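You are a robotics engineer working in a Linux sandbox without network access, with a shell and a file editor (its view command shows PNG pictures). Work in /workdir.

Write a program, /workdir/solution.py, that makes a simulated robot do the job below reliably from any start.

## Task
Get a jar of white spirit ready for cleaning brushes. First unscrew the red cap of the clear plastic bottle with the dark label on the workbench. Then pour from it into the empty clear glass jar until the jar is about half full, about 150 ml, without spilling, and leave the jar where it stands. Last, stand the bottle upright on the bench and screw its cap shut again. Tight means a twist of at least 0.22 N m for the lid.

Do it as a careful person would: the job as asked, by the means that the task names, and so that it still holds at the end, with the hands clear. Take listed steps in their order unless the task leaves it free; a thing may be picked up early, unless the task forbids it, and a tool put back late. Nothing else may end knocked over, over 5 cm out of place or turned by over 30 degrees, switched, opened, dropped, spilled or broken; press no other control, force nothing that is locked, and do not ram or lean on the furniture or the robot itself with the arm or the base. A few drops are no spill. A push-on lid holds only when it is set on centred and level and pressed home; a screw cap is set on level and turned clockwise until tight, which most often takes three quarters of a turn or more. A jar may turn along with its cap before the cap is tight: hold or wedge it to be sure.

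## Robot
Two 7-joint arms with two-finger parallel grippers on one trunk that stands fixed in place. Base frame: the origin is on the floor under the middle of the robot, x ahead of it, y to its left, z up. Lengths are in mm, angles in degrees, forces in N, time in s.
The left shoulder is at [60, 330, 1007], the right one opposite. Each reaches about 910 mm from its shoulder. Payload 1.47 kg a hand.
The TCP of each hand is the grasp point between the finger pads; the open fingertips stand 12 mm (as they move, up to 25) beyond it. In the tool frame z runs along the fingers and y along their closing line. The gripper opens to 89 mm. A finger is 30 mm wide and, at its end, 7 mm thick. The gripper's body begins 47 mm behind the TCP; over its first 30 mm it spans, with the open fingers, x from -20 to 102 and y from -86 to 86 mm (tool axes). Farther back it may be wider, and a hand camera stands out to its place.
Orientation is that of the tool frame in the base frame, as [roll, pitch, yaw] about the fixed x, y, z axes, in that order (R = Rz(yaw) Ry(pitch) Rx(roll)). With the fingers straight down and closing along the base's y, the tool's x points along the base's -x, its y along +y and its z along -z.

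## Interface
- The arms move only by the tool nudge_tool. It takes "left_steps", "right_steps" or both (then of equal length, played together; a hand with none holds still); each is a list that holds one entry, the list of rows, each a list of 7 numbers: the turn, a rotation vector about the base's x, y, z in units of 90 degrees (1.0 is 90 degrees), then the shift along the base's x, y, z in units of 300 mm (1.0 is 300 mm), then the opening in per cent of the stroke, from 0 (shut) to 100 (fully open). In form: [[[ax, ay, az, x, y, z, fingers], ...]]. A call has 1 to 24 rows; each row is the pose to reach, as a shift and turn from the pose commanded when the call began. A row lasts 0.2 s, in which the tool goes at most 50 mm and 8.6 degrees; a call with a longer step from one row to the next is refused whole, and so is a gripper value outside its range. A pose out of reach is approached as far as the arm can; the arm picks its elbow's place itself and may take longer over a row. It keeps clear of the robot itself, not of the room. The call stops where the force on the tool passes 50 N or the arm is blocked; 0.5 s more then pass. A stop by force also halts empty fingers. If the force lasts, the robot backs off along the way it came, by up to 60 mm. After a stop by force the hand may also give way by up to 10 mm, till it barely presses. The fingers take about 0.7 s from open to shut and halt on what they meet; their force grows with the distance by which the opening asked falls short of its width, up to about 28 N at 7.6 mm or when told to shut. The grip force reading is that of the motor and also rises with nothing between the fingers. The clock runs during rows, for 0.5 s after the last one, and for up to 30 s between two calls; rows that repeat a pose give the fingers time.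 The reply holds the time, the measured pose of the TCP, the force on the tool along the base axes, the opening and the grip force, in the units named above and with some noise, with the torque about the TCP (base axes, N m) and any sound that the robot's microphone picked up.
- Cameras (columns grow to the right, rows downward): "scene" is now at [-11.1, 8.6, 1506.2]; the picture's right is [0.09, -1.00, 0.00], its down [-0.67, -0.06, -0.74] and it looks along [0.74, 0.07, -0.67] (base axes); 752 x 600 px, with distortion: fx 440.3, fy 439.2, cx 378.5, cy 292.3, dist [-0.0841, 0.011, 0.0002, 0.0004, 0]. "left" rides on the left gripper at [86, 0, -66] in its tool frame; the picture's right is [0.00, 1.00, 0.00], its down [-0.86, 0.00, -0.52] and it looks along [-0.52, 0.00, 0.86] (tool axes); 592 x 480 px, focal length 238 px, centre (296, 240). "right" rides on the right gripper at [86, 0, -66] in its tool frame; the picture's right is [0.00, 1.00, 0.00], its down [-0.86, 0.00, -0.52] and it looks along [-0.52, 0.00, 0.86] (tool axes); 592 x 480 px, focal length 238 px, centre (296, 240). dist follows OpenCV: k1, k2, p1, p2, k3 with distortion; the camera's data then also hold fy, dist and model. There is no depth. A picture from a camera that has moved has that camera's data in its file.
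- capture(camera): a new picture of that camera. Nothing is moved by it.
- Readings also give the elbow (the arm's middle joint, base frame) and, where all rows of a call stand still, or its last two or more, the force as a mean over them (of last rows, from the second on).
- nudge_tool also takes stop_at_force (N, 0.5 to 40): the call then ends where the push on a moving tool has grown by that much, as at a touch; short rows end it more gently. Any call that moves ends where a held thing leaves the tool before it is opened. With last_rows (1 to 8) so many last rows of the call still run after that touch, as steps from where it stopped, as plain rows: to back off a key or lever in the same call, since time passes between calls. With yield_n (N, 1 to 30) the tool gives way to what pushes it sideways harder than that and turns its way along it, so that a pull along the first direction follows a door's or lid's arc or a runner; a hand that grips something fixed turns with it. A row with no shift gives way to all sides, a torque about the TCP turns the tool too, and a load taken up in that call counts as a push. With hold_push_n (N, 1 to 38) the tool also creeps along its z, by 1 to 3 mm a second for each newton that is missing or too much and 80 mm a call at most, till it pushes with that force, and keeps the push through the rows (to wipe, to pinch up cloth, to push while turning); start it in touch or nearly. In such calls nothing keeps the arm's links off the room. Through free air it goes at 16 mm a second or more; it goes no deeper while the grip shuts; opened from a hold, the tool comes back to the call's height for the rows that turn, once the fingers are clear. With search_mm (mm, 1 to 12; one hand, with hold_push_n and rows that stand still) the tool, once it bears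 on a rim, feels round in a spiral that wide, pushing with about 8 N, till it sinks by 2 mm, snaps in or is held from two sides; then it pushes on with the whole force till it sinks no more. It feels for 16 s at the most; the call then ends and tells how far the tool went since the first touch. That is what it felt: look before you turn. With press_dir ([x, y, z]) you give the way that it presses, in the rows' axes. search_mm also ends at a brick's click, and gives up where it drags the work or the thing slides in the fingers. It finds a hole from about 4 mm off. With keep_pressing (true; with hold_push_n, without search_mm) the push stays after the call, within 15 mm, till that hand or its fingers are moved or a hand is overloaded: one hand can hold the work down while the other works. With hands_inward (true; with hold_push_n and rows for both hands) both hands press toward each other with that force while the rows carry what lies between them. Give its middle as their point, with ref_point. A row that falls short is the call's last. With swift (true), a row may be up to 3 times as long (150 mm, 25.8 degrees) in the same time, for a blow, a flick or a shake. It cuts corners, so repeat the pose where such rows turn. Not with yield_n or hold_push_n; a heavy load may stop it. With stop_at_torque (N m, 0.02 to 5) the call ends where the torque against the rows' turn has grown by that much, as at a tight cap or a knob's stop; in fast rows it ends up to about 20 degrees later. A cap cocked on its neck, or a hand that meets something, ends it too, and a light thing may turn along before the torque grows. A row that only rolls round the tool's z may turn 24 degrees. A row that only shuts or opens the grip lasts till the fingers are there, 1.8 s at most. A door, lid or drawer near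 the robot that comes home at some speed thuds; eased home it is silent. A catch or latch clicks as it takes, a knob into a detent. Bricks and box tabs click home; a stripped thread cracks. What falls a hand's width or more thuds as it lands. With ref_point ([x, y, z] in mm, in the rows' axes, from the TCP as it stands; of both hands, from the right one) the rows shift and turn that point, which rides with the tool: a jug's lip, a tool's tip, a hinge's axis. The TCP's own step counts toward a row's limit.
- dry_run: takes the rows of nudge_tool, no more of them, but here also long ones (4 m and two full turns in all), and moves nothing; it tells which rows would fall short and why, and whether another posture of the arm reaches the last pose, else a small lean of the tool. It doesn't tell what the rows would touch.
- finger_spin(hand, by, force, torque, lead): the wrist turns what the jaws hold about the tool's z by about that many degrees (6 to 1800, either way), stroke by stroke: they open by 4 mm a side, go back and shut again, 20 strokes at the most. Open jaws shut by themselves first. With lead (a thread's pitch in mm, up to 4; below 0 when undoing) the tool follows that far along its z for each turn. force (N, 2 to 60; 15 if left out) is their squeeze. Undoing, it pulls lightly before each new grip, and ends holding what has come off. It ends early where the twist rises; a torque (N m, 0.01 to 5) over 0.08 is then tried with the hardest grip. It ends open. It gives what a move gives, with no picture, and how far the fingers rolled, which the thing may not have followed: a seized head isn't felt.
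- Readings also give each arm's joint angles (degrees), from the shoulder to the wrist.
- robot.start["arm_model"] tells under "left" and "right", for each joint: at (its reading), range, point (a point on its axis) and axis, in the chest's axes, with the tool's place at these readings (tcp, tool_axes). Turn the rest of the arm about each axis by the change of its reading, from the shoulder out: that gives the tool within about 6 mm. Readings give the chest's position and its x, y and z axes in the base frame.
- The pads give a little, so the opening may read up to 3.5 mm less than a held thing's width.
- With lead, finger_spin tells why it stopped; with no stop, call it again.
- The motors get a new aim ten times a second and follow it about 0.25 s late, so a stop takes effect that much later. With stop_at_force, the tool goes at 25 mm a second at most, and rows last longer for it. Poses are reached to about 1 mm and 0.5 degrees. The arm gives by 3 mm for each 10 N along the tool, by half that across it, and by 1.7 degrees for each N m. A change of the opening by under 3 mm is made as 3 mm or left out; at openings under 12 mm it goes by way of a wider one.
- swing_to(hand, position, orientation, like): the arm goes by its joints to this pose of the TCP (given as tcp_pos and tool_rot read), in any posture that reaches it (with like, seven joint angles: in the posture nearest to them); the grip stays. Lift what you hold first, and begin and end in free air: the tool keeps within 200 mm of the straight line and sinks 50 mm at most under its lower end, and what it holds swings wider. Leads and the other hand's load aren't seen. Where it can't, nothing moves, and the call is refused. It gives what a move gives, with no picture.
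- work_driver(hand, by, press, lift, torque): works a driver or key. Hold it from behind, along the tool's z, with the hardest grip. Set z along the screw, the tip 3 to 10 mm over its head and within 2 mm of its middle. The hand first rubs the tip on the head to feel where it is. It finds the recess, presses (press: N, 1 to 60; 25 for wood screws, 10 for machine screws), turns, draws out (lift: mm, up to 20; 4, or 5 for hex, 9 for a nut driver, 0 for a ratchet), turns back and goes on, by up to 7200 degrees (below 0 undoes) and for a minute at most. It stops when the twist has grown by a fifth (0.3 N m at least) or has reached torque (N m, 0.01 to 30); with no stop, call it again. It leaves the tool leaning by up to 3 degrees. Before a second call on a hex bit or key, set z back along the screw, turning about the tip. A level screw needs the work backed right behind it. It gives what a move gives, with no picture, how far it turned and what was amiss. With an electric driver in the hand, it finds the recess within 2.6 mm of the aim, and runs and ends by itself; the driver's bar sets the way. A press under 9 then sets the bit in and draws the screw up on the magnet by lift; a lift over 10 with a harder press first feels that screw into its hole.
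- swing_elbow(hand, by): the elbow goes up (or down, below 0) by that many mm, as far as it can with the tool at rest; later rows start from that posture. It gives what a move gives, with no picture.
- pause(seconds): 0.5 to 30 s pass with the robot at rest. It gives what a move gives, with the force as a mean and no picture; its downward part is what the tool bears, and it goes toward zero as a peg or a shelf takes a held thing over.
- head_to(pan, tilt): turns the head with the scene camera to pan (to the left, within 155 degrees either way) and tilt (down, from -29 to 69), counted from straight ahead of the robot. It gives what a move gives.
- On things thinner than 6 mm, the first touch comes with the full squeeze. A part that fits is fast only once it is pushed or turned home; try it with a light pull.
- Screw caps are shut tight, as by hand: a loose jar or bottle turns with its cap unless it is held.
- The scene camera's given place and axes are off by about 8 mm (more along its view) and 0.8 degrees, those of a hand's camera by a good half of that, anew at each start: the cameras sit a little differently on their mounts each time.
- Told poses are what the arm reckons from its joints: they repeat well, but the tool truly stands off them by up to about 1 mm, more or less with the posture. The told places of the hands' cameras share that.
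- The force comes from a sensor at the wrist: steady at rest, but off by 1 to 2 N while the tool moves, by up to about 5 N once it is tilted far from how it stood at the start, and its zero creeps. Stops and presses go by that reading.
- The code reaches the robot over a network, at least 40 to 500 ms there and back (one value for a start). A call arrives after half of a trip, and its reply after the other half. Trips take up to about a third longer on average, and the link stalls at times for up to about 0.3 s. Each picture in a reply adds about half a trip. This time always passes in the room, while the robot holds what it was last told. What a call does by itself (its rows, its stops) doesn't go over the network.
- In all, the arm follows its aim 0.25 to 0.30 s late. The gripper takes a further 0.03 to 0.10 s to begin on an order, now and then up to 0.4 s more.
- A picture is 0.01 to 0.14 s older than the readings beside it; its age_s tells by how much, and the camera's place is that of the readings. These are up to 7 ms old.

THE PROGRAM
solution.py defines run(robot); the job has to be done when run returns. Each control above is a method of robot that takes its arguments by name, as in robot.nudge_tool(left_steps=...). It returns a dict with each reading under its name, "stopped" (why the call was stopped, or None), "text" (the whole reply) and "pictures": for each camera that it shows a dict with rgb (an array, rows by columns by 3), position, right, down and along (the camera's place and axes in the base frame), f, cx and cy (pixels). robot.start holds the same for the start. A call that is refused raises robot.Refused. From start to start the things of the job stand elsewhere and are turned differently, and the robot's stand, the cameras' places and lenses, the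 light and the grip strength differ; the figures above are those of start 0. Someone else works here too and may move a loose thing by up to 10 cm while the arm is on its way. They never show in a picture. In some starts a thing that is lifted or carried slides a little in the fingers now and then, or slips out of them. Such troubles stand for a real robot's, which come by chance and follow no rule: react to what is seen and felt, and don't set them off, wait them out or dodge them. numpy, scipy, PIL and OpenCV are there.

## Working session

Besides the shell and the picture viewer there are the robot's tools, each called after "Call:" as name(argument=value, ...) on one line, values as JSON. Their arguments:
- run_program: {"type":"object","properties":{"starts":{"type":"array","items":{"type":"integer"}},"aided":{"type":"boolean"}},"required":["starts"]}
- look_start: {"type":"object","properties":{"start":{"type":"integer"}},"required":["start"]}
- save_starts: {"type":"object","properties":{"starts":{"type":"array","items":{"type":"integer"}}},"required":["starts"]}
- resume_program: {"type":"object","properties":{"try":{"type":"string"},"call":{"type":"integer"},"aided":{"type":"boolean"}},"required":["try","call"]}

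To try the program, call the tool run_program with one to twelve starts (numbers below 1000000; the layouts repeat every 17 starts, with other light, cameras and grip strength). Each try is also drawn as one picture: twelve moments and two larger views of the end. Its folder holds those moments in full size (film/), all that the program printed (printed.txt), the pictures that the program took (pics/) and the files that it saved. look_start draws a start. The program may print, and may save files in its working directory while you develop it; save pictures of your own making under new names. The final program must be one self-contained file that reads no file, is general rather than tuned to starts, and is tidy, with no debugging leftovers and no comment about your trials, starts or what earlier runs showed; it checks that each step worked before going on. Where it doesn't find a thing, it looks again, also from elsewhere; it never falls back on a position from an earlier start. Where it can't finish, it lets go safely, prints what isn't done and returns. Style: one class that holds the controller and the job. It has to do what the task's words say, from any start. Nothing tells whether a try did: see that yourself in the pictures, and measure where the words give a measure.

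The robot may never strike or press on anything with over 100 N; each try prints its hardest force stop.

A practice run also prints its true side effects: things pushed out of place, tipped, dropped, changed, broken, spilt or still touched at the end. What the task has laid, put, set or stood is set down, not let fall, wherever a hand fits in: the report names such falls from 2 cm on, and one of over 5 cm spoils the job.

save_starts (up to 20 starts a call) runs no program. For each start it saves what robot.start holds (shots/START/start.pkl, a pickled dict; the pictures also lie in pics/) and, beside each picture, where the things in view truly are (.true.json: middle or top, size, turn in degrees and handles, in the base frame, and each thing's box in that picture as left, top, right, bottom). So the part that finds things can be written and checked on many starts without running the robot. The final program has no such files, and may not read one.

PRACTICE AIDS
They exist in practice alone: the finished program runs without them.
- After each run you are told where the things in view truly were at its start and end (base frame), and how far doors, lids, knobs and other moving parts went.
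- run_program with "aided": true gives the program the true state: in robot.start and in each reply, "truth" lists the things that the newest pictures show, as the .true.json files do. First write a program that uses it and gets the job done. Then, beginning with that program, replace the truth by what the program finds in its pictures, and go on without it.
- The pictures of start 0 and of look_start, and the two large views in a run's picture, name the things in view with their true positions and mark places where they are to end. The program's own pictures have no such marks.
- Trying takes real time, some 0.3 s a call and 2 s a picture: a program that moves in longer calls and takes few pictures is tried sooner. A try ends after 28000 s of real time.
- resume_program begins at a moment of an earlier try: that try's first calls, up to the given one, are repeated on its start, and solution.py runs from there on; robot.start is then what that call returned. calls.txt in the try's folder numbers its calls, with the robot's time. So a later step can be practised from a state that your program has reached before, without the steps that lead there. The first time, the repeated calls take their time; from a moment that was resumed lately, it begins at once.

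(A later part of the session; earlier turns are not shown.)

```bash
cd /workdir && ls && cat dev/build.sh && wc -l dev/p_*.py && cat dev/p_head.py
```

```text
__pycache__
dev
dev_v1
dev_v2
dev_v3
dev_v4
dev_v5
pics
runs
shots
solution.py
start0
#!/bin/bash
# usage: build.sh final | build.sh 'python statements using job'
cd /workdir; cat dev/p_head.py dev/p_move.py dev/p_see.py dev/p_job.py > dev/final.py
if [ "$1" = final ]; then cp dev/final.py solution.py; else cat dev/final.py dev/p_log.py > solution.py; printf 'DEV_MAIN = """\n%s\n"""\n' "${1:-job.work()}" >> solution.py; fi
python3 -m py_compile solution.py
   97 dev/p_head.py
  626 dev/p_job.py
   48 dev/p_log.py
  111 dev/p_move.py
  258 dev/p_see.py
 1140 total
"""Uncap the white spirit, pour about 150 ml of it into the glass jar, and cap it again.

The left hand holds the bottle by its body and pours. The right hand works the cap and keeps it
just over the bottle's place while the cameras watch the jar fill. Lengths are in mm, angles in degrees.
"""
import warnings

import cv2
import numpy as np
from scipy.ndimage import map_coordinates
from scipy.optimize import least_squares
from scipy.spatial.transform import Rotation

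HANDS = ("left", "right")
UP = np.array([0.0, 0.0, 1.0])
ROW_SECONDS, ROWS_PER_CALL = 0.2, 24

# The things' shapes. A row of an outline is a height over the bottle's foot, the radius there, and
# how far round it shows from the side that faces a gripping hand.
BOTTLE_RADIUS, BOTTLE_HEIGHT, LIP_RADIUS, RING_HEIGHT = 38.0, 243.0, 12.0, 221.0
BOTTLE_INSIDE = np.array([(2, 30), (9, 37.5), (145, 37.5), (160, 35.5), (170, 32), (210, 14.5), (243, 11.5)])
CAP_WIDTH = 35.0
CAPPED_OUTLINE = [(219.0, 17.2, 180), (243.0, 17.1, 180), (245.2, 16.0, 180), (246.0, 14.5, 180)]
CAP_OUTLINE = [(224.5, 17.2, 180)] + CAPPED_OUTLINE[1:]
LOOSE_OUTLINE = [(0.5, 17.0, 180), (21.0, 17.0, 180)]  # the cap by itself, either way up
RING_OUTLINE = [(219.5, 16.5, 100), (223.0, 16.5, 100)]  # the red seal ring that stays on the neck
JAR_RADIUS, JAR_HEIGHT, JAR_INNER_RADIUS, JAR_FLOOR = 37.0, 108.0, 34.5, 5.0
RIM_HEIGHT, RIM_RADIUS = 102.0, 31.5  # the dark line that the jar's neck shows in a picture
BOTTLE_NEWTONS, NEWTONS_PER_ML = 0.40, 0.00765

# Straight pieces of an open finger's silhouette in the tool frame, and samples on each.
FINGER_EDGES = [((15.0, 53.2, -18.0), (15.0, 53.2, -6.0), 8), ((15.0, 52.2, 2.0), (15.0, 52.2, 10.0), 6),
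                ((15.0, 50.7, 11.9), (15.0, 47.3, 11.9), 4), ((11.0, 44.3, 11.0), (-10.0, 44.3, 11.0), 10),
                ((-13.8, 44.3, 8.0), (-13.8, 44.3, -20.0), 12)]

# Where the hands wait (position, azimuth, pitch), and postures there that are far from all joint limits.
READY = {"left": ((680, 400, 1190), 0, 0), "right": ((520, -280, 1190), 20, 50)}
POSTURES = {"left": (54, 45, -96, 120, -33, -64, 70), "right": (-105, 52, 135, 122, -47, 61, 20)}
# Further places to look from: the right hand's (position, azimuth, pitch) and the head's (pan, tilt).
LOOKOUTS = [(((520, -60, 1230), 35, 50), (10, 42)), (((520, -450, 1230), 5, 45), (-15, 42)),
            (((640, -200, 1200), 25, 55), (0, 52))]

BODY_GRIP, CAP_GRIP = 130.0, 245.0  # heights of the two grips over the bottle's foot
BODY_DEPTH = 5.0  # how far behind the TCP the bottle's axis lies, in the middle of the pads
LOOSE_GRIP = 26.0  # height of the grip on the cap alone, over the cap's lower face
CAP_OPENING = 60.0  # per cent: clear of the cap, and of the other hand's camera beside it
TARGET_ML, TOLERANCE_ML, ML_PER_DEGREE = 152.0, 15.0, 33.0
TIGHT_TORQUE, THREAD_LEAD = 0.35, 3.0
# The lip's way to the jar: tilt, height over the rim, and distance short of the jar's middle.
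LIP_PATH = np.array([(0, 280, 135), (20, 222, 90), (40, 150, 50), (60, 70, 17), (75, 26, 10), (90, 17, 10)])


def heading(azimuth):
    angle = np.radians(azimuth)
    return np.stack([np.cos(angle), np.sin(angle), np.zeros_like(angle)], -1)


def bearing(vector):
    return np.degrees(np.arctan2(vector[..., 1], vector[..., 0]))


def span(vector):
    """The level length of a vector."""
    return np.hypot(vector[..., 0], vector[..., 1])


def turn(axis, angle):
    return Rotation.from_rotvec(angle * axis, degrees=True).as_matrix()


def turn_between(tool, goal):
    return Rotation.from_matrix(goal @ tool.T).as_rotvec(degrees=True)


def facing(azimuth, pitch):
    """Tool axes with the fingers along an azimuth, pitched down, and the camera on top."""
    left = heading(azimuth + 90)
    return turn(left, pitch) @ np.column_stack([UP, -left, heading(azimuth)])


def circle(count):
    return heading(np.arange(count) * 360 / count)


def bottle_axis(neck):
    """The held bottle's axis in the tool frame, from a point on its neck: it swings inward or slides outward."""
    line = neck - [0, 0, max(neck[2], -BODY_DEPTH)]
    return line / np.linalg.norm(line)


def passing_distance(first, last, point):
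    """How near the level lines from first to last come to a point."""
    line = (last - first)[..., :2]
    share = ((point - first)[..., :2] * line).sum(-1) / ((line ** 2).sum(-1) + 1e-9)
    return span(first + np.clip(share, 0, 1)[..., None] * (last - first) - point)
```

```bash
cd /workdir && cat dev/p_move.py
```

```text
class WhiteSpiritJob:
    """The controller of the two arms and their cameras, and the job that they do."""

    def __init__(self, robot):
        self.robot, self.state = robot, dict(robot.start)
        self.aims = {hand: self.pose(hand) for hand in HANDS}
        self.openings = dict.fromkeys(HANDS, 100.0)
        self.shoulders = {hand: np.add(self.state["chest position"], self.state["arm_model"][hand]["point"][0])
                          for hand in HANDS}
        self.mounts = {}  # corrections of the hand cameras' places
        self.bench = self.bottle = self.jar = None  # the bench's height, and the feet of the two things
        self.spots = self.room = None  # points on the bench, and how much bare bench lies round each
        self.azimuth = self.empty_force = None  # of the left hand's grip on the bottle
        self.fresh_mouth = np.array([BOTTLE_HEIGHT - BODY_GRIP, 0, -BODY_DEPTH])  # the mouth in the left tool's frame
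        self.mouth = self.fresh_mouth  # the same after the bottle has slid in the fingers
        self.pour_way = None  # azimuth and slant of the pour
        self.cap_way, self.cap_in_hand = None, np.zeros(3)  # the cap's place to the neck and the hand as it came off
        self.carried = dict.fromkeys(HANDS)  # the height of each hand's grip on what it has lifted
        self.contents = self.amount = 0.0  # millilitres in the bottle at first, and in the jar

    # ------------------------------------------------------------------ moving

    def call(self, name, **arguments):
        reply = getattr(self.robot, name)(**arguments)
        self.state.update(reply)
        return reply

    def pose(self, hand):
        tool = Rotation.from_euler("xyz", self.state[f"{hand}_tool_rot"], degrees=True).as_matrix()
        return np.array(self.state[f"{hand}_tcp_pos"]), tool

    def shifted(self, hand, shift):
        return self.aims[hand][0] + shift, self.aims[hand][1]

    def rows(self, hand, poses):
        position, tool = self.aims[hand]
        rows = [np.r_[turn_between(tool, t) / 90, (p - position) / 300, self.openings[hand]] for p, t in poses]
        return {f"{hand}_steps": [np.array(rows).tolist()]}

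    def reaches(self, hand, *stops):
        return "fall short" not in self.call("dry_run", **self.rows(hand, stops))["text"]

    def move(self, hand, *stops, speed=220.0, turning=38.0, wait=0.0, **options):
        """Go in straight lines through the stops, after a wait. Tells whether a touch ended the move."""
        position, tool = self.aims[hand]
        poses = [self.aims[hand]] * round(wait / ROW_SECONDS)
        for goal, goal_tool in stops:
            shift, twist = goal - position, turn_between(tool, goal_tool)
            count = 1 + int(max(np.linalg.norm(shift) / speed, np.linalg.norm(twist) / turning) / ROW_SECONDS)
            shares = np.arange(1, count + 1) / count
            poses += [(position + share * shift, turn(twist, share) @ tool) for share in shares]
            position, tool = goal, goal_tool
        for first in range(0, len(poses), ROWS_PER_CALL):
            part = poses[first:first + ROWS_PER_CALL]
            stopped = self.call("nudge_tool", **self.rows(hand, part), **options)["stopped"]
            reached = self.pose(hand)
            short = (np.linalg.norm(reached[0] - part[-1][0]) > 8
                     or np.linalg.norm(turn_between(reached[1], part[-1][1])) > 4)
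            self.aims[hand] = reached if stopped or short or "hold_push_n" in options else part[-1]
            if "(right hand): the held thing left" in (stopped or "") and self.carried["right"] == LOOSE_GRIP:
                print("The cap has slipped out of the fingers.")
                self.carried["right"] = None
                return self.move(hand, *stops, speed=speed, turning=turning, **options)
            if stopped and options:
                return True
            if stopped or short and not options:
                raise RuntimeError(f"the {hand} hand's move ended early: {stopped or 'out of reach'}")
        return False

    def travel(self, hand, goal, height):
        """Go to a pose by way of a height over the bench that is clear of everything."""
        position, tool = self.aims[hand]
        rise, fall = (max(self.bench + height - p[2], 0) * UP for p in (position, goal[0]))
        self.move(hand, (position + rise, tool), (goal[0] + fall, goal[1]), goal)

    def swing(self, hand, position, azimuth, pitch):
        angles = Rotation.from_matrix(facing(azimuth, pitch)).as_euler("xyz", degrees=True)
        self.call("swing_to", hand=hand, position=list(position), orientation=angles.tolist(),
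                  like=list(POSTURES[hand]))
        self.aims[hand] = self.pose(hand)

    def roll_wrist(self, hand, angle):
        """Roll the tool in place until the arm's last joint reads that angle."""
        position, tool = self.aims[hand]
        way = angle - self.state[f"{hand}_joint angles"][6]
        self.move(hand, *((position, turn(tool[:, 2], share * way) @ tool) for share in (0.5, 1)), turning=80)

    def grip(self, hand, opening):
        self.openings[hand] = opening
        self.move(hand, wait=0.4)

    def holds(self, hand, width):
        return self.openings[hand] == 0 and abs(self.state[f"{hand}_grip_width"] - width) < 0.2 * width

    def take_hold(self, hand, width, thing):
        """Shut the fingers and check that they have stopped at the thing's width."""
        self.grip(hand, 0.0)
        if not self.holds(hand, width):
            raise RuntimeError(f"the fingers missed the {thing}")

    def load(self):
        """The downward force on the left hand at rest."""
        return -self.call("pause", seconds=0.5)["left_mean force"][2]

    def set_down(self, hand):
        """Lower what the hand carries until the bench bears it."""
        gap = self.aims[hand][0][2] - self.bench - self.carried[hand]
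        if not self.move(hand, self.shifted(hand, -(gap + 25) * UP), speed=14, stop_at_force=5):
            raise RuntimeError("the bench was not felt under the hand's load")
        self.carried[hand] = None
```

```bash
cd /workdir && sed -n 1,400p dev/p_job.py
```

```text
    # ------------------------------------------------------------------ getting hold of the bottle

    def lookouts(self):
        """Views by the right hand's and the head's cameras: from where they are, then from further places."""
        yield [self.look("right"), self.look("scene")]
        for pose, (pan, tilt) in LOOKOUTS:
            self.swing("right", *pose)
            self.call("head_to", pan=pan, tilt=tilt)
            yield [self.look("right"), self.look("scene")]

    def survey(self, views):
        """Find the bottle, the jar and the bare bench, looking from more places while one is missing."""
        for more in self.lookouts():
            views = views + more
            bottle = self.search_bottle(views)
            if bottle is not None:
                self.bottle, self.bench = bottle, bottle[2]
                self.jar = self.search_jar(views)
                if self.jar is not None:
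                    if "scene" not in self.mounts:
                        self.aim_scene_camera(next(view for view in views if view["camera"] == "scene"), 70)
                    return self.map_bench(views)
        raise RuntimeError("the bottle and the jar were not both found")

    def look_around(self):
        """Set the cameras right, bring the arms into their working postures and survey the bench."""
        pictures = self.state["pictures"]
        for hand in HANDS:
            self.calibrate(hand, pictures[hand])
        views = [self.view_of(camera, picture) for camera, picture in pictures.items()]
        for hand in HANDS:
            position, tool = self.aims[hand]
            self.move(hand, (np.array([position[0], READY[hand][0][1], 1230]), tool))
        for hand in HANDS:
            self.swing(hand, *READY[hand])
            if hand not in self.mounts:
                self.calibrate(hand, self.call("capture", camera=hand)["pictures"][hand])
        self.survey(views)

    def check_bottle(self, hand, height_slack=0.3):
        """Look for the capped bottle near where it stood. Gives the sighting and how far it has moved."""
        view = self.look(hand)
        self.track_jar(view, 25)
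        foot, sighting = self.spot_red(view, CAPPED_OUTLINE, self.bottle, (height_slack, 100, 100))
        if foot is None:
            raise RuntimeError("the bottle is not where it was")
        moved, self.bottle, self.bench = span(foot - self.bottle), foot, foot[2]
        return sighting, moved

    def workroom(self, feet):
        """For places of the bottle: the margin by which both hands can work there, and the left's azimuth."""
        left, right = (span(feet - self.shoulders[hand]) for hand in HANDS)
        beside_jar = self.jar + 250 * heading(bearing(self.jar - self.shoulders["left"]) + 100)
        pouring_room = passing_distance(self.jar, beside_jar, feet) - 170
        reach = np.min([left - 690, 838 - left, right - 400, 622 - right, pouring_room], axis=0)
        swerves = np.array([0, -6, 6, -12, 12])
        azimuths = bearing(feet - self.shoulders["left"])[:, None] + swerves
        lane = passing_distance(feet[:, None], feet[:, None] - 420 * heading(azimuths), self.jar) - 150
        best = (np.minimum(lane, 25) - 0.1 * np.abs(swerves)).argmax(1)
        each = np.arange(len(feet))
        return np.minimum(reach, lane[each, best]), azimuths[each, best]

    def choose_station(self):
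        """The nearest bare place where both hands can work on the bottle."""
        margins = np.minimum(self.workroom(self.spots)[0], self.room - 50)
        if margins.max() < 0:
            raise RuntimeError("there is no free place on the bench that both hands reach")
        best = (span(self.spots - self.bottle) - 100 * np.minimum(margins, 22)).argmin()
        return np.r_[self.spots[best, :2], self.bench]

    def way_round_jar(self, hand, reach, station):
        """A point by which the bottle can be carried low over bare bench to the station."""
        corners = self.spots[(self.room > 50) & (span(self.spots - self.shoulders[hand]) < reach)]
        gaps = np.minimum(*(passing_distance(end, corners, self.jar) for end in (self.bottle, station)))
        lengths = span(corners - self.bottle) + span(corners - station) + 0.05 * span(corners - station)
        wanted = min(BOTTLE_RADIUS + JAR_RADIUS + 45, span(self.bottle - self.jar) - 1)
        return np.r_[corners[(lengths + 100 * np.maximum(wanted - gaps, 0)).argmin(), :2], self.bench]

    def fetch_bottle(self):
        """Carry the bottle by its cap, just over the bench, to where both hands can work on it."""
        hand = "right" if span(self.bottle - self.shoulders["right"]) < 885 else "left"
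        reach = max(span(self.bottle - self.shoulders[hand]) + 15, 700 if hand == "right" else 850)
        pitch = np.interp(reach, (700, 850, 900), (55, 35, 20))

        def at(foot, back=0.0, lift=0.0):
            tool = facing(bearing(foot - self.shoulders[hand]), pitch)
            return foot + (CAP_GRIP + lift) * UP - back * tool[:, 2], tool

        self.openings[hand] = 100.0
        self.travel(hand, at(self.bottle, back=130), 290)
        if self.check_bottle(hand, 8)[1] > 25:
            return
        self.move(hand, at(self.bottle, back=55))
        if self.check_bottle(hand, 3)[1] > 12:
            return self.move(hand, self.shifted(hand, 70 * UP))
        self.move(hand, at(self.bottle), speed=100)
        self.take_hold(hand, CAP_WIDTH, "cap")
        self.track_jar(self.look("scene"), 25)
        station = self.choose_station()
        corner = self.way_round_jar(hand, reach, station)
        self.carried[hand] = CAP_GRIP
        self.move(hand, at(self.bottle, lift=18), speed=60)
        self.move(hand, at(corner, lift=18), at(station, lift=18), speed=130, turning=20)
        self.set_down(hand)
        self.bottle = station
        self.grip(hand, 100.0)
        self.move(hand, at(station, back=50, lift=50))
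        if hand == "left":
            self.swing(hand, *READY[hand])

    def over_bottle(self, height, pitch=90):
        """The right hand's pose straight above its grip on the cap."""
        return self.bottle + (CAP_GRIP + height) * UP, facing(bearing(self.bottle - self.shoulders["right"]), pitch)

    def at_body(self, back=0.0, lift=0.0):
        """The left hand's level pose that has the bottle's foot at its place, however it sits in the fingers."""
        tool, foot = facing(self.azimuth, 0), self.mouth - BOTTLE_HEIGHT * bottle_axis(self.mouth)
        return self.bottle + lift * UP - back * tool[:, 2] - tool @ foot, tool

    def sight_jar(self):
        """Take a close look at the jar with the right camera, and aim the head's camera by it if it keeps still."""
        for _ in range(3):
            before, _ = self.spot_jar(self.look("scene"), self.jar, 35)
            line = self.jar - self.shoulders["right"]
            position = self.jar + 300 * UP - max(220, span(line) - 735) * heading(bearing(line))
            self.travel("right", (position, facing(bearing(line), 45)), 300)
            seen = self.track_jar(self.look("right"), 0) is not None
            self.travel("right", self.over_bottle(70), 300)
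            if not seen:
                raise RuntimeError("the jar is not where it was")
            view = self.look("scene")
            if span(self.spot_jar(view, self.jar, 35)[0] - before) < 4 and self.aim_scene_camera(view, 35):
                return

    def choose_grip(self, view):
        """Raise the left hand's grip as far as its camera needs to see the ring on the bottle's neck."""
        position, tool = self.pose("left")
        height, _, depth = (view["position"] - position) @ tool
        in_sight = height - np.tan(np.radians(11)) * (depth + BODY_DEPTH + RING_OUTLINE[0][1])
        grip = max(BODY_GRIP, RING_HEIGHT - in_sight)
        self.mouth = self.fresh_mouth = np.array([BOTTLE_HEIGHT - grip, 0, -BODY_DEPTH])

    def grip_body(self):
        """Take the capped bottle's body with the left hand, unless it turns out to stand elsewhere."""
        self.travel("right", self.over_bottle(70), 310)
        if self.check_bottle("right", 3)[1] > 30:
            return
        self.sight_jar()
        from_above, moved = self.check_bottle("right", 3)
        margins, azimuths = self.workroom(self.bottle[None])
        if moved > 30 or margins[0] < 0:
            return
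        self.azimuth = azimuths[0]
        self.move("left", self.at_body(back=150, lift=130), self.at_body(back=110))
        from_beside, moved = self.check_bottle("left", 5)
        if moved < 15:
            self.bottle = self.fit_outline([from_above, from_beside], CAPPED_OUTLINE, self.bottle, 50)[0]
            self.bench = self.jar[2] = self.bottle[2]
            self.choose_grip(from_beside[0])
            self.move("left", self.at_body(back=55), speed=150)
            if self.check_bottle("right")[1] < 8:
                self.move("left", self.at_body(), speed=90)
                self.empty_force = self.load()
                return self.take_hold("left", 2 * BOTTLE_RADIUS, "bottle")
        self.withdraw("left")

    def take_bottle(self):
        """Get the bottle into the left hand at a place where the right hand reaches its cap from above."""
        for _ in range(8):
            try:
                if self.workroom(self.bottle[None])[0][0] < 0:
                    self.fetch_bottle()
                else:
                    self.grip_body()
            except RuntimeError as trouble:
                print(f"Looking again, as {trouble}.")
                for hand in HANDS[::-1]:
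                    self.withdraw(hand)
                self.survey([])
            if self.holds("left", 2 * BOTTLE_RADIUS):
                return
        raise RuntimeError("the bottle could not be taken")

    def wait_aside(self, hand):
        self.travel(hand, (np.array(READY[hand][0], float), facing(*READY[hand][1:])), 310)

    def withdraw(self, hand):
        """Set down what the hand carries, let go, back out and return to the waiting pose."""
        if self.carried[hand] and self.state[f"{hand}_grip_width"] > 20:
            if self.carried[hand] == BODY_GRIP and self.tilt > 5:
                raise RuntimeError("the bottle would fall over if it were let go")
            if self.carried[hand] == LOOSE_GRIP:
                self.travel(hand, self.at_loose_cap(self.spare_spot() + 15 * UP), 300)
            self.set_down(hand)
        self.carried[hand] = None
        self.grip(hand, max(self.openings[hand], 100.0 if hand == "left" else CAP_OPENING))
        position, tool = self.aims[hand]
        if position[2] < self.bench + 275:
            self.move(hand, (position - 75 * tool[:, 2], tool), speed=150)
        if hand == "right":
            self.roll_wrist(hand, POSTURES[hand][6])
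        self.openings[hand] = 100.0
        self.wait_aside(hand)

    # ------------------------------------------------------------------ the cap

    def cap_offset(self, view):
        """Where the held cap sits in the right tool's frame."""
        position, tool = self.pose("right")
        axes = tool[:, ::-1] * [-1, 1, 1]
        foot, _ = self.spot_red(view, CAP_OUTLINE, position - CAP_GRIP * axes[:, 0], (8, 1, 8), axes)
        return None if foot is None else (foot + CAP_GRIP * axes[:, 0] - position) @ tool

    def grip_cap(self):
        """Come down on the closed cap and shut the right hand's fingers on it."""
        self.openings["right"] = CAP_OPENING
        position, tool = self.over_bottle(35)
        self.move("right", (position, tool))
        foot, _ = self.spot_red(self.look("right"), CAPPED_OUTLINE, self.bottle, (0.3, 15, 15))
        if foot is None:
            raise RuntimeError("the cap is not seen on the bottle")
        self.move("right", *((foot + (CAP_GRIP + lift) * UP, tool) for lift in (25, 0)), speed=80)
        self.take_hold("right", CAP_WIDTH, "cap")

    def spin_cap(self, by, **options):
        reply = self.call("finger_spin", hand="right", by=by, lead=float(np.sign(by) * THREAD_LEAD), **options)
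        self.aims["right"] = self.pose("right")
        self.openings["right"] = CAP_OPENING if self.state["right_finger_force"] < 5 else 0.0
        return reply

    def cap_height(self):
        """Look at the neck past the open fingers. Gives how far the cap stands over its closed place, or None."""
        self.openings["right"] = CAP_OPENING
        position, tool = self.over_bottle(55)
        self.move("right", self.shifted("right", max(position[2] - self.aims["right"][0][2], 0) * UP), speed=100)
        self.roll_wrist("right", POSTURES["right"][6])
        self.move("right", (position, tool))
        foot, _ = self.spot_red(self.look("right"), CAPPED_OUTLINE, self.bottle, (15, 3, 3))
        return None if foot is None or foot[2] < self.bottle[2] - 6 else foot[2] - self.bottle[2]

    def unscrew(self, loose=False):
        """Turn the cap off its thread, unless it is loose, and lift it. Gives the hand's place as it came free."""
        for _ in range(3):
            if loose or "come off" in (self.spin_cap(-720, force=40)["stopped"] or ""):
                seated, tool = self.aims["right"]
                self.carried["right"] = LOOSE_GRIP
                if not self.move("right", (seated + 12 * UP, tool), speed=25, stop_at_force=8):
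                    self.move("right", (seated + 45 * UP, tool), speed=100)
                    return seated
                self.carried["right"], loose = None, False
                self.move("right", (seated, tool), speed=25)
        raise RuntimeError("the cap does not come off")

    def round_cap(self):
        """Bring the open fingers down round the cap that rests on the neck."""
        self.move("right", (self.bottle + self.cap_way[0] - 3 * UP, self.aims["right"][1]), speed=60)

    def retake_cap(self):
        """Take the cap off the neck again, whether it lies loose on it or has caught the thread."""
        self.round_cap()
        self.take_hold("right", CAP_WIDTH, "cap")
        self.unscrew(loose=True)

    def uncap(self):
        """Unscrew the cap and lift it, noting the way back onto the neck."""
        self.grip_cap()
        seated = self.unscrew()
        self.find_neck()
        self.cap_way = seated - self.bottle, self.aims["right"][1], self.state["right_joint angles"][6]
        offset = self.cap_offset(self.look("right"))
        self.cap_in_hand = np.zeros(3) if offset is None else offset
        for _ in range(4):
            if self.holds("right", CAP_WIDTH) or self.cap_height() is None:
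                return
            self.retake_cap()
        raise RuntimeError("the cap keeps slipping back onto the neck")

    def lower_cap(self, seated, tool):
        """Set the held cap on the neck and let go, feeling for the way in if it lands on the lip. Tells if it sits."""
        self.move("right", (seated + 30 * UP, tool), (seated + 15 * UP, tool), speed=80)
        self.move("right", (seated - 6 * UP, tool), speed=10, stop_at_force=3)
        for search in (4, 8):
            if self.holds("right", CAP_WIDTH) and self.aims["right"][0][2] > seated[2] + 3:
                self.move("right", wait=0.6, hold_push_n=8, search_mm=search, press_dir=[0, 0, -1])
        if not self.holds("right", CAP_WIDTH):
            raise RuntimeError("the cap has slipped")
        if self.aims["right"][0][2] > seated[2] + 3:
            self.move("right", self.shifted("right", 10 * UP), (seated + 30 * UP, tool), speed=60)
            return False
        self.carried["right"] = None
        self.grip("right", CAP_OPENING)
        return True

    def seat_cap(self):
        """Put the cap back on the neck the way it came off."""
        offset, tool, wrist = self.cap_way
        self.roll_wrist("right", wrist)
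        in_hand = self.cap_offset(self.look("right"))
        slid = 0 if in_hand is None else tool @ (in_hand - self.cap_in_hand)
        if not self.lower_cap(self.bottle + offset - slid, tool):
            raise RuntimeError("the cap does not go onto the neck")

    def screw_cap(self):
        """Turn the seated cap tight. If it doesn't go all the way down its thread, take it off again."""
        self.round_cap()
        rolled = 0.0
        for _ in range(2):
            reply = self.spin_cap(720, force=30, torque=TIGHT_TORQUE)
            rolled += reply["fingers rolled"]
            if reply["stopped"]:
                break
        height = self.cap_height()
        if "torque asked for" in (reply["stopped"] or "") and rolled > 180 and height is not None and height < 6:
            return
        self.retake_cap()
        raise RuntimeError("the cap has not screwed home")

    def close_bottle(self):
        """Stand the bottle, get the cap onto its neck from wherever it is, and screw it tight."""
        if self.holds("right", CAP_WIDTH):
            self.stand_bottle()
            self.seat_cap()
        elif self.carried["left"] or self.cap_height() is None:
            self.regain_cap()
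        self.screw_cap()

    # ------------------------------------------------------------------ a cap that has slipped

    def spare_spot(self):
        """A bare place for the cap near the right arm, clear of the jar, the bottle and the left arm."""
        from_arm = passing_distance(self.bottle, self.shoulders["left"], self.spots)
        clear = np.minimum(from_arm, span(self.spots - self.jar))
        crowding = np.maximum(190 - clear, 0) + np.maximum(45 - self.room, 0)
        return np.r_[self.spots[(span(self.spots - self.shoulders["right"]) + 100 * crowding).argmin(), :2], self.bench]

    def at_loose_cap(self, foot, back=0.0):
        """The right hand's pose for the cap on the bench: slanted if it lies far, else with its back to a near jar."""
        line = foot - self.shoulders["right"]
        if span(line) > 630:
            tool = facing(bearing(line), 50)
        else:
            tool = facing(bearing(foot - self.jar if span(foot - self.jar) < 160 else line), 90)
        return foot + LOOSE_GRIP * UP - back * tool[:, 2], tool

    def find_cap(self):
        """The place of the cap on the bench, looking from more places while it is not seen."""
        for views in self.lookouts():
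            for view in views:
                foot, _ = self.spot_red(view, LOOSE_OUTLINE, self.bottle, (1, 250, 250))
                if foot is not None:
                    return foot
        raise RuntimeError("the cap is not seen on the bench")

    def grip_loose_cap(self):
        self.take_hold("right", CAP_WIDTH, "cap")
        self.carried["right"] = LOOSE_GRIP

    def pick_cap(self):
        """Close in on the cap on the bench, looking again on the way, and grip it."""
        foot = self.find_cap()
        self.openings["right"] = CAP_OPENING
        position, tool = self.at_loose_cap(foot, back=150)
        self.travel("right", (position, tool), 200)
        for back in (60, 0):
            foot, _ = self.spot_red(self.look("right"), LOOSE_OUTLINE, foot, (2, 55, 55))
            if foot is None:
                raise RuntimeError("the cap is not where it was")
            if self.move("right", (foot + LOOSE_GRIP * UP - back * tool[:, 2], tool), stop_at_force=6):
                raise RuntimeError("something is in the way to the cap")
        self.grip_loose_cap()

    def turn_cap_over(self):
        """Rest the upturned cap on the bottle's mouth, take it again from the side and roll it over onto the neck."""
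        if not self.move("right", self.shifted("right", -30 * UP), speed=12, stop_at_force=3):
            raise RuntimeError("the bottle's mouth was not felt under the cap")
        self.carried["right"] = None
        self.grip("right", CAP_OPENING)
        azimuth, grip = self.azimuth + 105, self.bottle + (BOTTLE_HEIGHT + 6) * UP
        aside = grip + 70 * UP - 130 * heading(azimuth)
        first, halfway, last = (facing(azimuth, 20 - roll / 4.5) @ turn(UP, 180 - roll) for roll in (0, 90, 180))
        self.move("right", self.shifted("right", 60 * UP), (aside + 40 * UP, halfway), (aside, first))
        self.move("right", (grip - 60 * first[:, 2], first), (grip, first), speed=80)
        self.grip_loose_cap()
        self.move("right", (grip + 25 * UP, first), (aside, first), (aside, halfway), (aside, last), speed=100)
        if not self.lower_cap(self.bottle + self.cap_way[0] - 5 * UP, last):
            raise RuntimeError("the cap does not go onto the neck either way up")
        self.move("right", self.shifted("right", 60 * UP), (aside + 40 * UP, halfway), speed=100)

    def fetch_cap(self):
        """With the bottle held out of the way, pick the cap off the bench; then try it on the neck either way up."""
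        if not self.carried["left"]:
            self.stand_bottle()
            self.lift_bottle()
        self.right_bottle()
        self.wait_aside("left")
        self.withdraw("right")
        self.pick_cap()
        pitch = np.degrees(np.arccos(self.aims["right"][1][2, 0]))
        self.travel("right", self.over_bottle(55, pitch), 300)
        if not self.holds("right", CAP_WIDTH):
```

```bash
cd /workdir && sed -n 400,626p dev/p_job.py
```

```text
        if not self.holds("right", CAP_WIDTH):
            raise RuntimeError("the cap has slipped again")
        self.stand_bottle()
        if not self.lower_cap(self.bottle + self.cap_way[0] + 5 * UP, self.aims["right"][1]):
            self.turn_cap_over()

    def regain_cap(self):
        """Get the cap from the bench onto the neck, and the open right hand above it."""
        if not self.attempt("fetching the cap", self.fetch_cap) or self.cap_height() is None:
            self.withdraw("right")
            raise RuntimeError("the cap is not on the neck")

    # ------------------------------------------------------------------ pouring

    @staticmethod
    def spilling_tilt(amount):
        """The tilt at which so many millilitres just reach the bottle's lip."""
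        tilts, heights = np.arange(30.0, 100.0), np.arange(2.5, BOTTLE_HEIGHT)
        radii = np.interp(heights, *BOTTLE_INSIDE.T)
        surface = BOTTLE_INSIDE[-1, 1] - (BOTTLE_HEIGHT - heights) / np.tan(np.radians(tilts))[:, None]
        chord = np.clip(surface / radii, -1, 1)
        held = (radii ** 2 * (np.arccos(chord) - chord * np.sqrt(1 - chord ** 2))).sum(1) / 1000
        return np.interp(amount, held[::-1], tilts[::-1])

    def find_mouth(self):
        """See how the open bottle has slid and turned about its grip in the left hand. Tells whether it was seen."""
        view, (position, tool) = self.look("left"), self.pose("left")
        for _ in range(2):
            axes = turn(tool[:, 1], -np.degrees(np.arcsin(bottle_axis(self.mouth)[2]))) @ tool
            guess = position + tool @ self.mouth - BOTTLE_HEIGHT * axes[:, 0]
            foot, _ = self.spot_red(view, RING_OUTLINE, guess, (25, 3, 20), axes)
            ring = None if foot is None else (foot + RING_HEIGHT * axes[:, 0] - position) @ tool
            if ring is None or not -36 < ring[2] < 30:
                return False
            self.mouth = ring + (BOTTLE_HEIGHT - RING_HEIGHT) * bottle_axis(ring)
        return True

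    def sits_well(self):
        """Whether the bottle is seen to have slid neither down to its shoulder nor out to the fingertips."""
        return self.find_mouth() and self.mouth[0] > 90 and self.mouth[2] < 10

    def find_neck(self, reach=10):
        """Take the standing open bottle's place from the ring on its neck. Tells whether it was seen."""
        foot, _ = self.spot_red(self.look("left"), RING_OUTLINE, self.bottle, (3, reach, reach), self.pose("left")[1])
        if foot is not None:
            self.bottle = foot
        return foot is not None

    @property
    def tilt(self):
        return np.degrees(np.arccos(np.clip(self.aims["left"][1][2, 0], -1, 1)))

    def pour_pose(self, tilt):
        """The left hand's pose with the bottle rolled to its right by tilt and the lip on its way to the jar."""
        azimuth, slant = self.pour_way
        roll, onward = turn(heading(azimuth), tilt), heading(azimuth - 90)
        tool = roll @ facing(azimuth - slant, 0)
        rise, short = (np.interp(tilt, LIP_PATH[:, 0], LIP_PATH[:, column]) for column in (1, 2))
        lip = self.jar + (JAR_HEIGHT + rise) * UP - short * onward
        return lip - tool @ self.mouth - LIP_RADIUS * roll @ onward, tool

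    def plan_pour(self):
        """Choose a way of pouring that the left arm can follow to the end."""
        line = self.jar - self.shoulders["left"]
        square = bearing(line) + np.degrees(np.arcsin(135 / span(line)))
        for swerve, slant in ((0, 22), (-15, 22), (15, 30), (0, 10), (-30, 15), (25, 35)):
            self.pour_way = square + swerve, slant
            if self.reaches("left", *map(self.pour_pose, (0, 20, 40, 60, 75, 90, 100))):
                return
        raise RuntimeError("the jar is out of the left hand's reach")

    def tilt_to(self, tilt, turning=25.0):
        tilts = np.linspace(self.tilt, tilt, 2 + int(abs(tilt - self.tilt) / (0.98 * ROW_SECONDS * turning)))[1:]
        self.move("left", *map(self.pour_pose, tilts), speed=150, turning=turning)

    def right_bottle(self):
        if not self.holds("left", 2 * BOTTLE_RADIUS):
            raise RuntimeError("the bottle has slipped out of the fingers")
        if self.tilt > 1:
            self.tilt_to(0)

    def lift_bottle(self):
        """Take the open bottle out from under the right hand and lift it clear of the jar."""
        self.carried["left"] = BODY_GRIP
        lift = 15 if self.carried["right"] else 30
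        self.move("left", self.shifted("left", lift * UP), speed=60)
        self.move("left", self.at_body(back=110, lift=lift), self.at_body(back=150, lift=JAR_HEIGHT + 40), speed=130)
        self.contents = self.amount + (self.load() - self.empty_force - BOTTLE_NEWTONS) / NEWTONS_PER_ML

    def watch_jar(self):
        """A camera with a free view of the jar, and the jar's foot as that camera sees it."""
        view = self.look("scene")
        foot = self.track_jar(view, 12)
        if foot is not None and self.shows_wall(view, foot):
            return "scene", foot
        position, tool = self.aims["right"]
        way = bearing(tool[:, 0]) - bearing(self.jar - position) + 130
        self.roll_wrist("right", (self.state["right_joint angles"][6] + way + 170) % 360 - 170)
        closer = self.track_jar(self.look("right"), 20)
        return ("scene", foot) if closer is None else ("right", closer)

    def approach_jar(self, ready):
        """Tilt the bottle up to the jar in stages. Gives what watch_jar gives.

        It starts again if the jar moves, and with a fresh grip if the bottle has slid far.
        """
        for _ in range(7):
            self.right_bottle()
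            if not self.sits_well():
                self.stand_bottle()
                self.lift_bottle()
                continue
            planned = self.jar
            self.plan_pour()
            self.move("left", self.pour_pose(0), speed=200, turning=25)
            for tilt, turning in ((min(ready - 15, 40), 25), (ready, 15)):
                self.track_jar(self.look("scene"), 12)
                if not self.sits_well() or span(self.jar - planned) > 30:
                    break
                self.tilt_to(tilt, turning)
            else:
                self.find_mouth()
                camera, foot = self.watch_jar()
                if foot is not None and span(self.jar - planned) < 30:
                    return camera, foot
        raise RuntimeError("the bottle's lip could not be brought safely over the jar")

    def fill(self, camera, foot, first):
        """Tilt on in small steps while watching the level, and back as it comes to the mark. Gives the last tilt."""
        self.tilt_to(first, turning=10)
        before, first_load = self.amount, self.load()

        def gauge(expected):
            weighed = before + (first_load + self.state["left_contact_force"][2]) / NEWTONS_PER_ML
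            expected = max(expected, weighed - 45)
            seen = self.seen_amount(self.look(camera), foot, expected)
            return expected if seen is None else seen

        amounts, gain = [before] * 2, 0.0
        while self.amount + 1.1 * gain < TARGET_ML and self.tilt < 108 and len(amounts) < 70:
            wanted = np.clip((TARGET_ML - self.amount) / 5, 6, 16)
            self.tilt_to(self.tilt + np.clip((2 * wanted - gain) / ML_PER_DEGREE, 0, 1))
            self.amount = gauge(self.amount + 0.9 * gain)
            amounts.append(self.amount)
            gain = max(amounts[-1] - amounts[-3], 0) / 2
        last = self.tilt
        self.tilt_to(last - 12)
        self.call("pause", seconds=1)
        self.amount = gauge(self.amount + 0.6 * gain)
        return last

    def pour(self):
        """Bring the bottle to the jar and pour until the jar holds the amount."""
        tilt = self.spilling_tilt(self.contents - self.amount)
        camera, foot = self.approach_jar(tilt - 2)
        for _ in range(3):
            tilt = self.fill(camera, foot, tilt - 1)
            if self.amount > TARGET_ML - TOLERANCE_ML:
                return
        raise RuntimeError(f"only about {self.amount:.0f} ml came out of the bottle")

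    def return_bottle(self):
        """Right the bottle, stand it at its place under the right hand and let it settle."""
        self.right_bottle()
        self.track_jar(self.look("scene"), 25)
        if self.workroom(self.bottle[None])[0][0] < -15:
            self.bottle = self.choose_station()
            self.azimuth = self.workroom(self.bottle[None])[1][0]
            self.move("right", (self.over_bottle(55)[0], self.aims["right"][1]), speed=120)
        self.move("left", self.at_body(back=150, lift=JAR_HEIGHT + 45), speed=200, turning=25)
        self.find_mouth()
        self.move("left", self.at_body(back=110, lift=45), speed=130)
        self.find_mouth()
        self.move("left", self.at_body(back=80, lift=18), self.at_body(lift=18), speed=130)
        self.set_down("left")
        self.grip("left", 100.0)
        self.mouth = self.fresh_mouth

    def hold_bottle(self):
        """Take the standing open bottle by its body again, backing off while its neck is not seen."""
        self.grip("left", 100.0)
        for step in (55, 60, 60):
            self.move("left", self.shifted("left", -step * heading(self.azimuth)), speed=120)
            if self.find_neck(60):
                self.move("left", self.at_body(back=55), speed=120)
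                if self.find_neck():
                    self.move("left", self.at_body(), speed=90)
                    return self.take_hold("left", 2 * BOTTLE_RADIUS, "bottle")
        raise RuntimeError("the standing bottle's neck is not seen")

    def stand_bottle(self):
        """Have the open bottle stand on the bench, held by the left hand, with its neck's place known."""
        if self.carried["left"]:
            self.return_bottle()
        if not self.holds("left", 2 * BOTTLE_RADIUS):
            self.hold_bottle()
        self.find_neck()

    # ------------------------------------------------------------------ the job

    def attempt(self, what, step, tries=1):
        """Carry out a step of the job, and say so if it fails. Tells whether it worked."""
        for left in reversed(range(tries)):
            try:
                step()
                return True
            except (RuntimeError, self.robot.Refused) as trouble:
                print(f"{'Trying again' if left else 'Not done'}: {what}, as {trouble}.")
        return False

    def work(self):
        poured = closed = False
        if (self.attempt("finding the things", self.look_around) and self.attempt("taking the bottle", self.take_bottle)
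                and self.attempt("unscrewing the cap", self.uncap)):
            poured = (self.attempt("lifting the bottle", self.lift_bottle)
                      and self.attempt("pouring", self.pour, tries=2))
            closed = self.attempt("closing the bottle", self.close_bottle, tries=5)
            if self.carried["left"]:
                self.attempt("standing the bottle", self.return_bottle, tries=2)
        for hand in HANDS[::-1]:
            self.attempt(f"clearing the {hand} hand", lambda: self.withdraw(hand), tries=2)
        print(f"The job is {'done' if poured and closed else 'not done'}. The jar holds about {self.amount:.0f} ml.")


def run(robot):
    warnings.filterwarnings("ignore", message="Gimbal lock")
    WhiteSpiritJob(robot).work()
```

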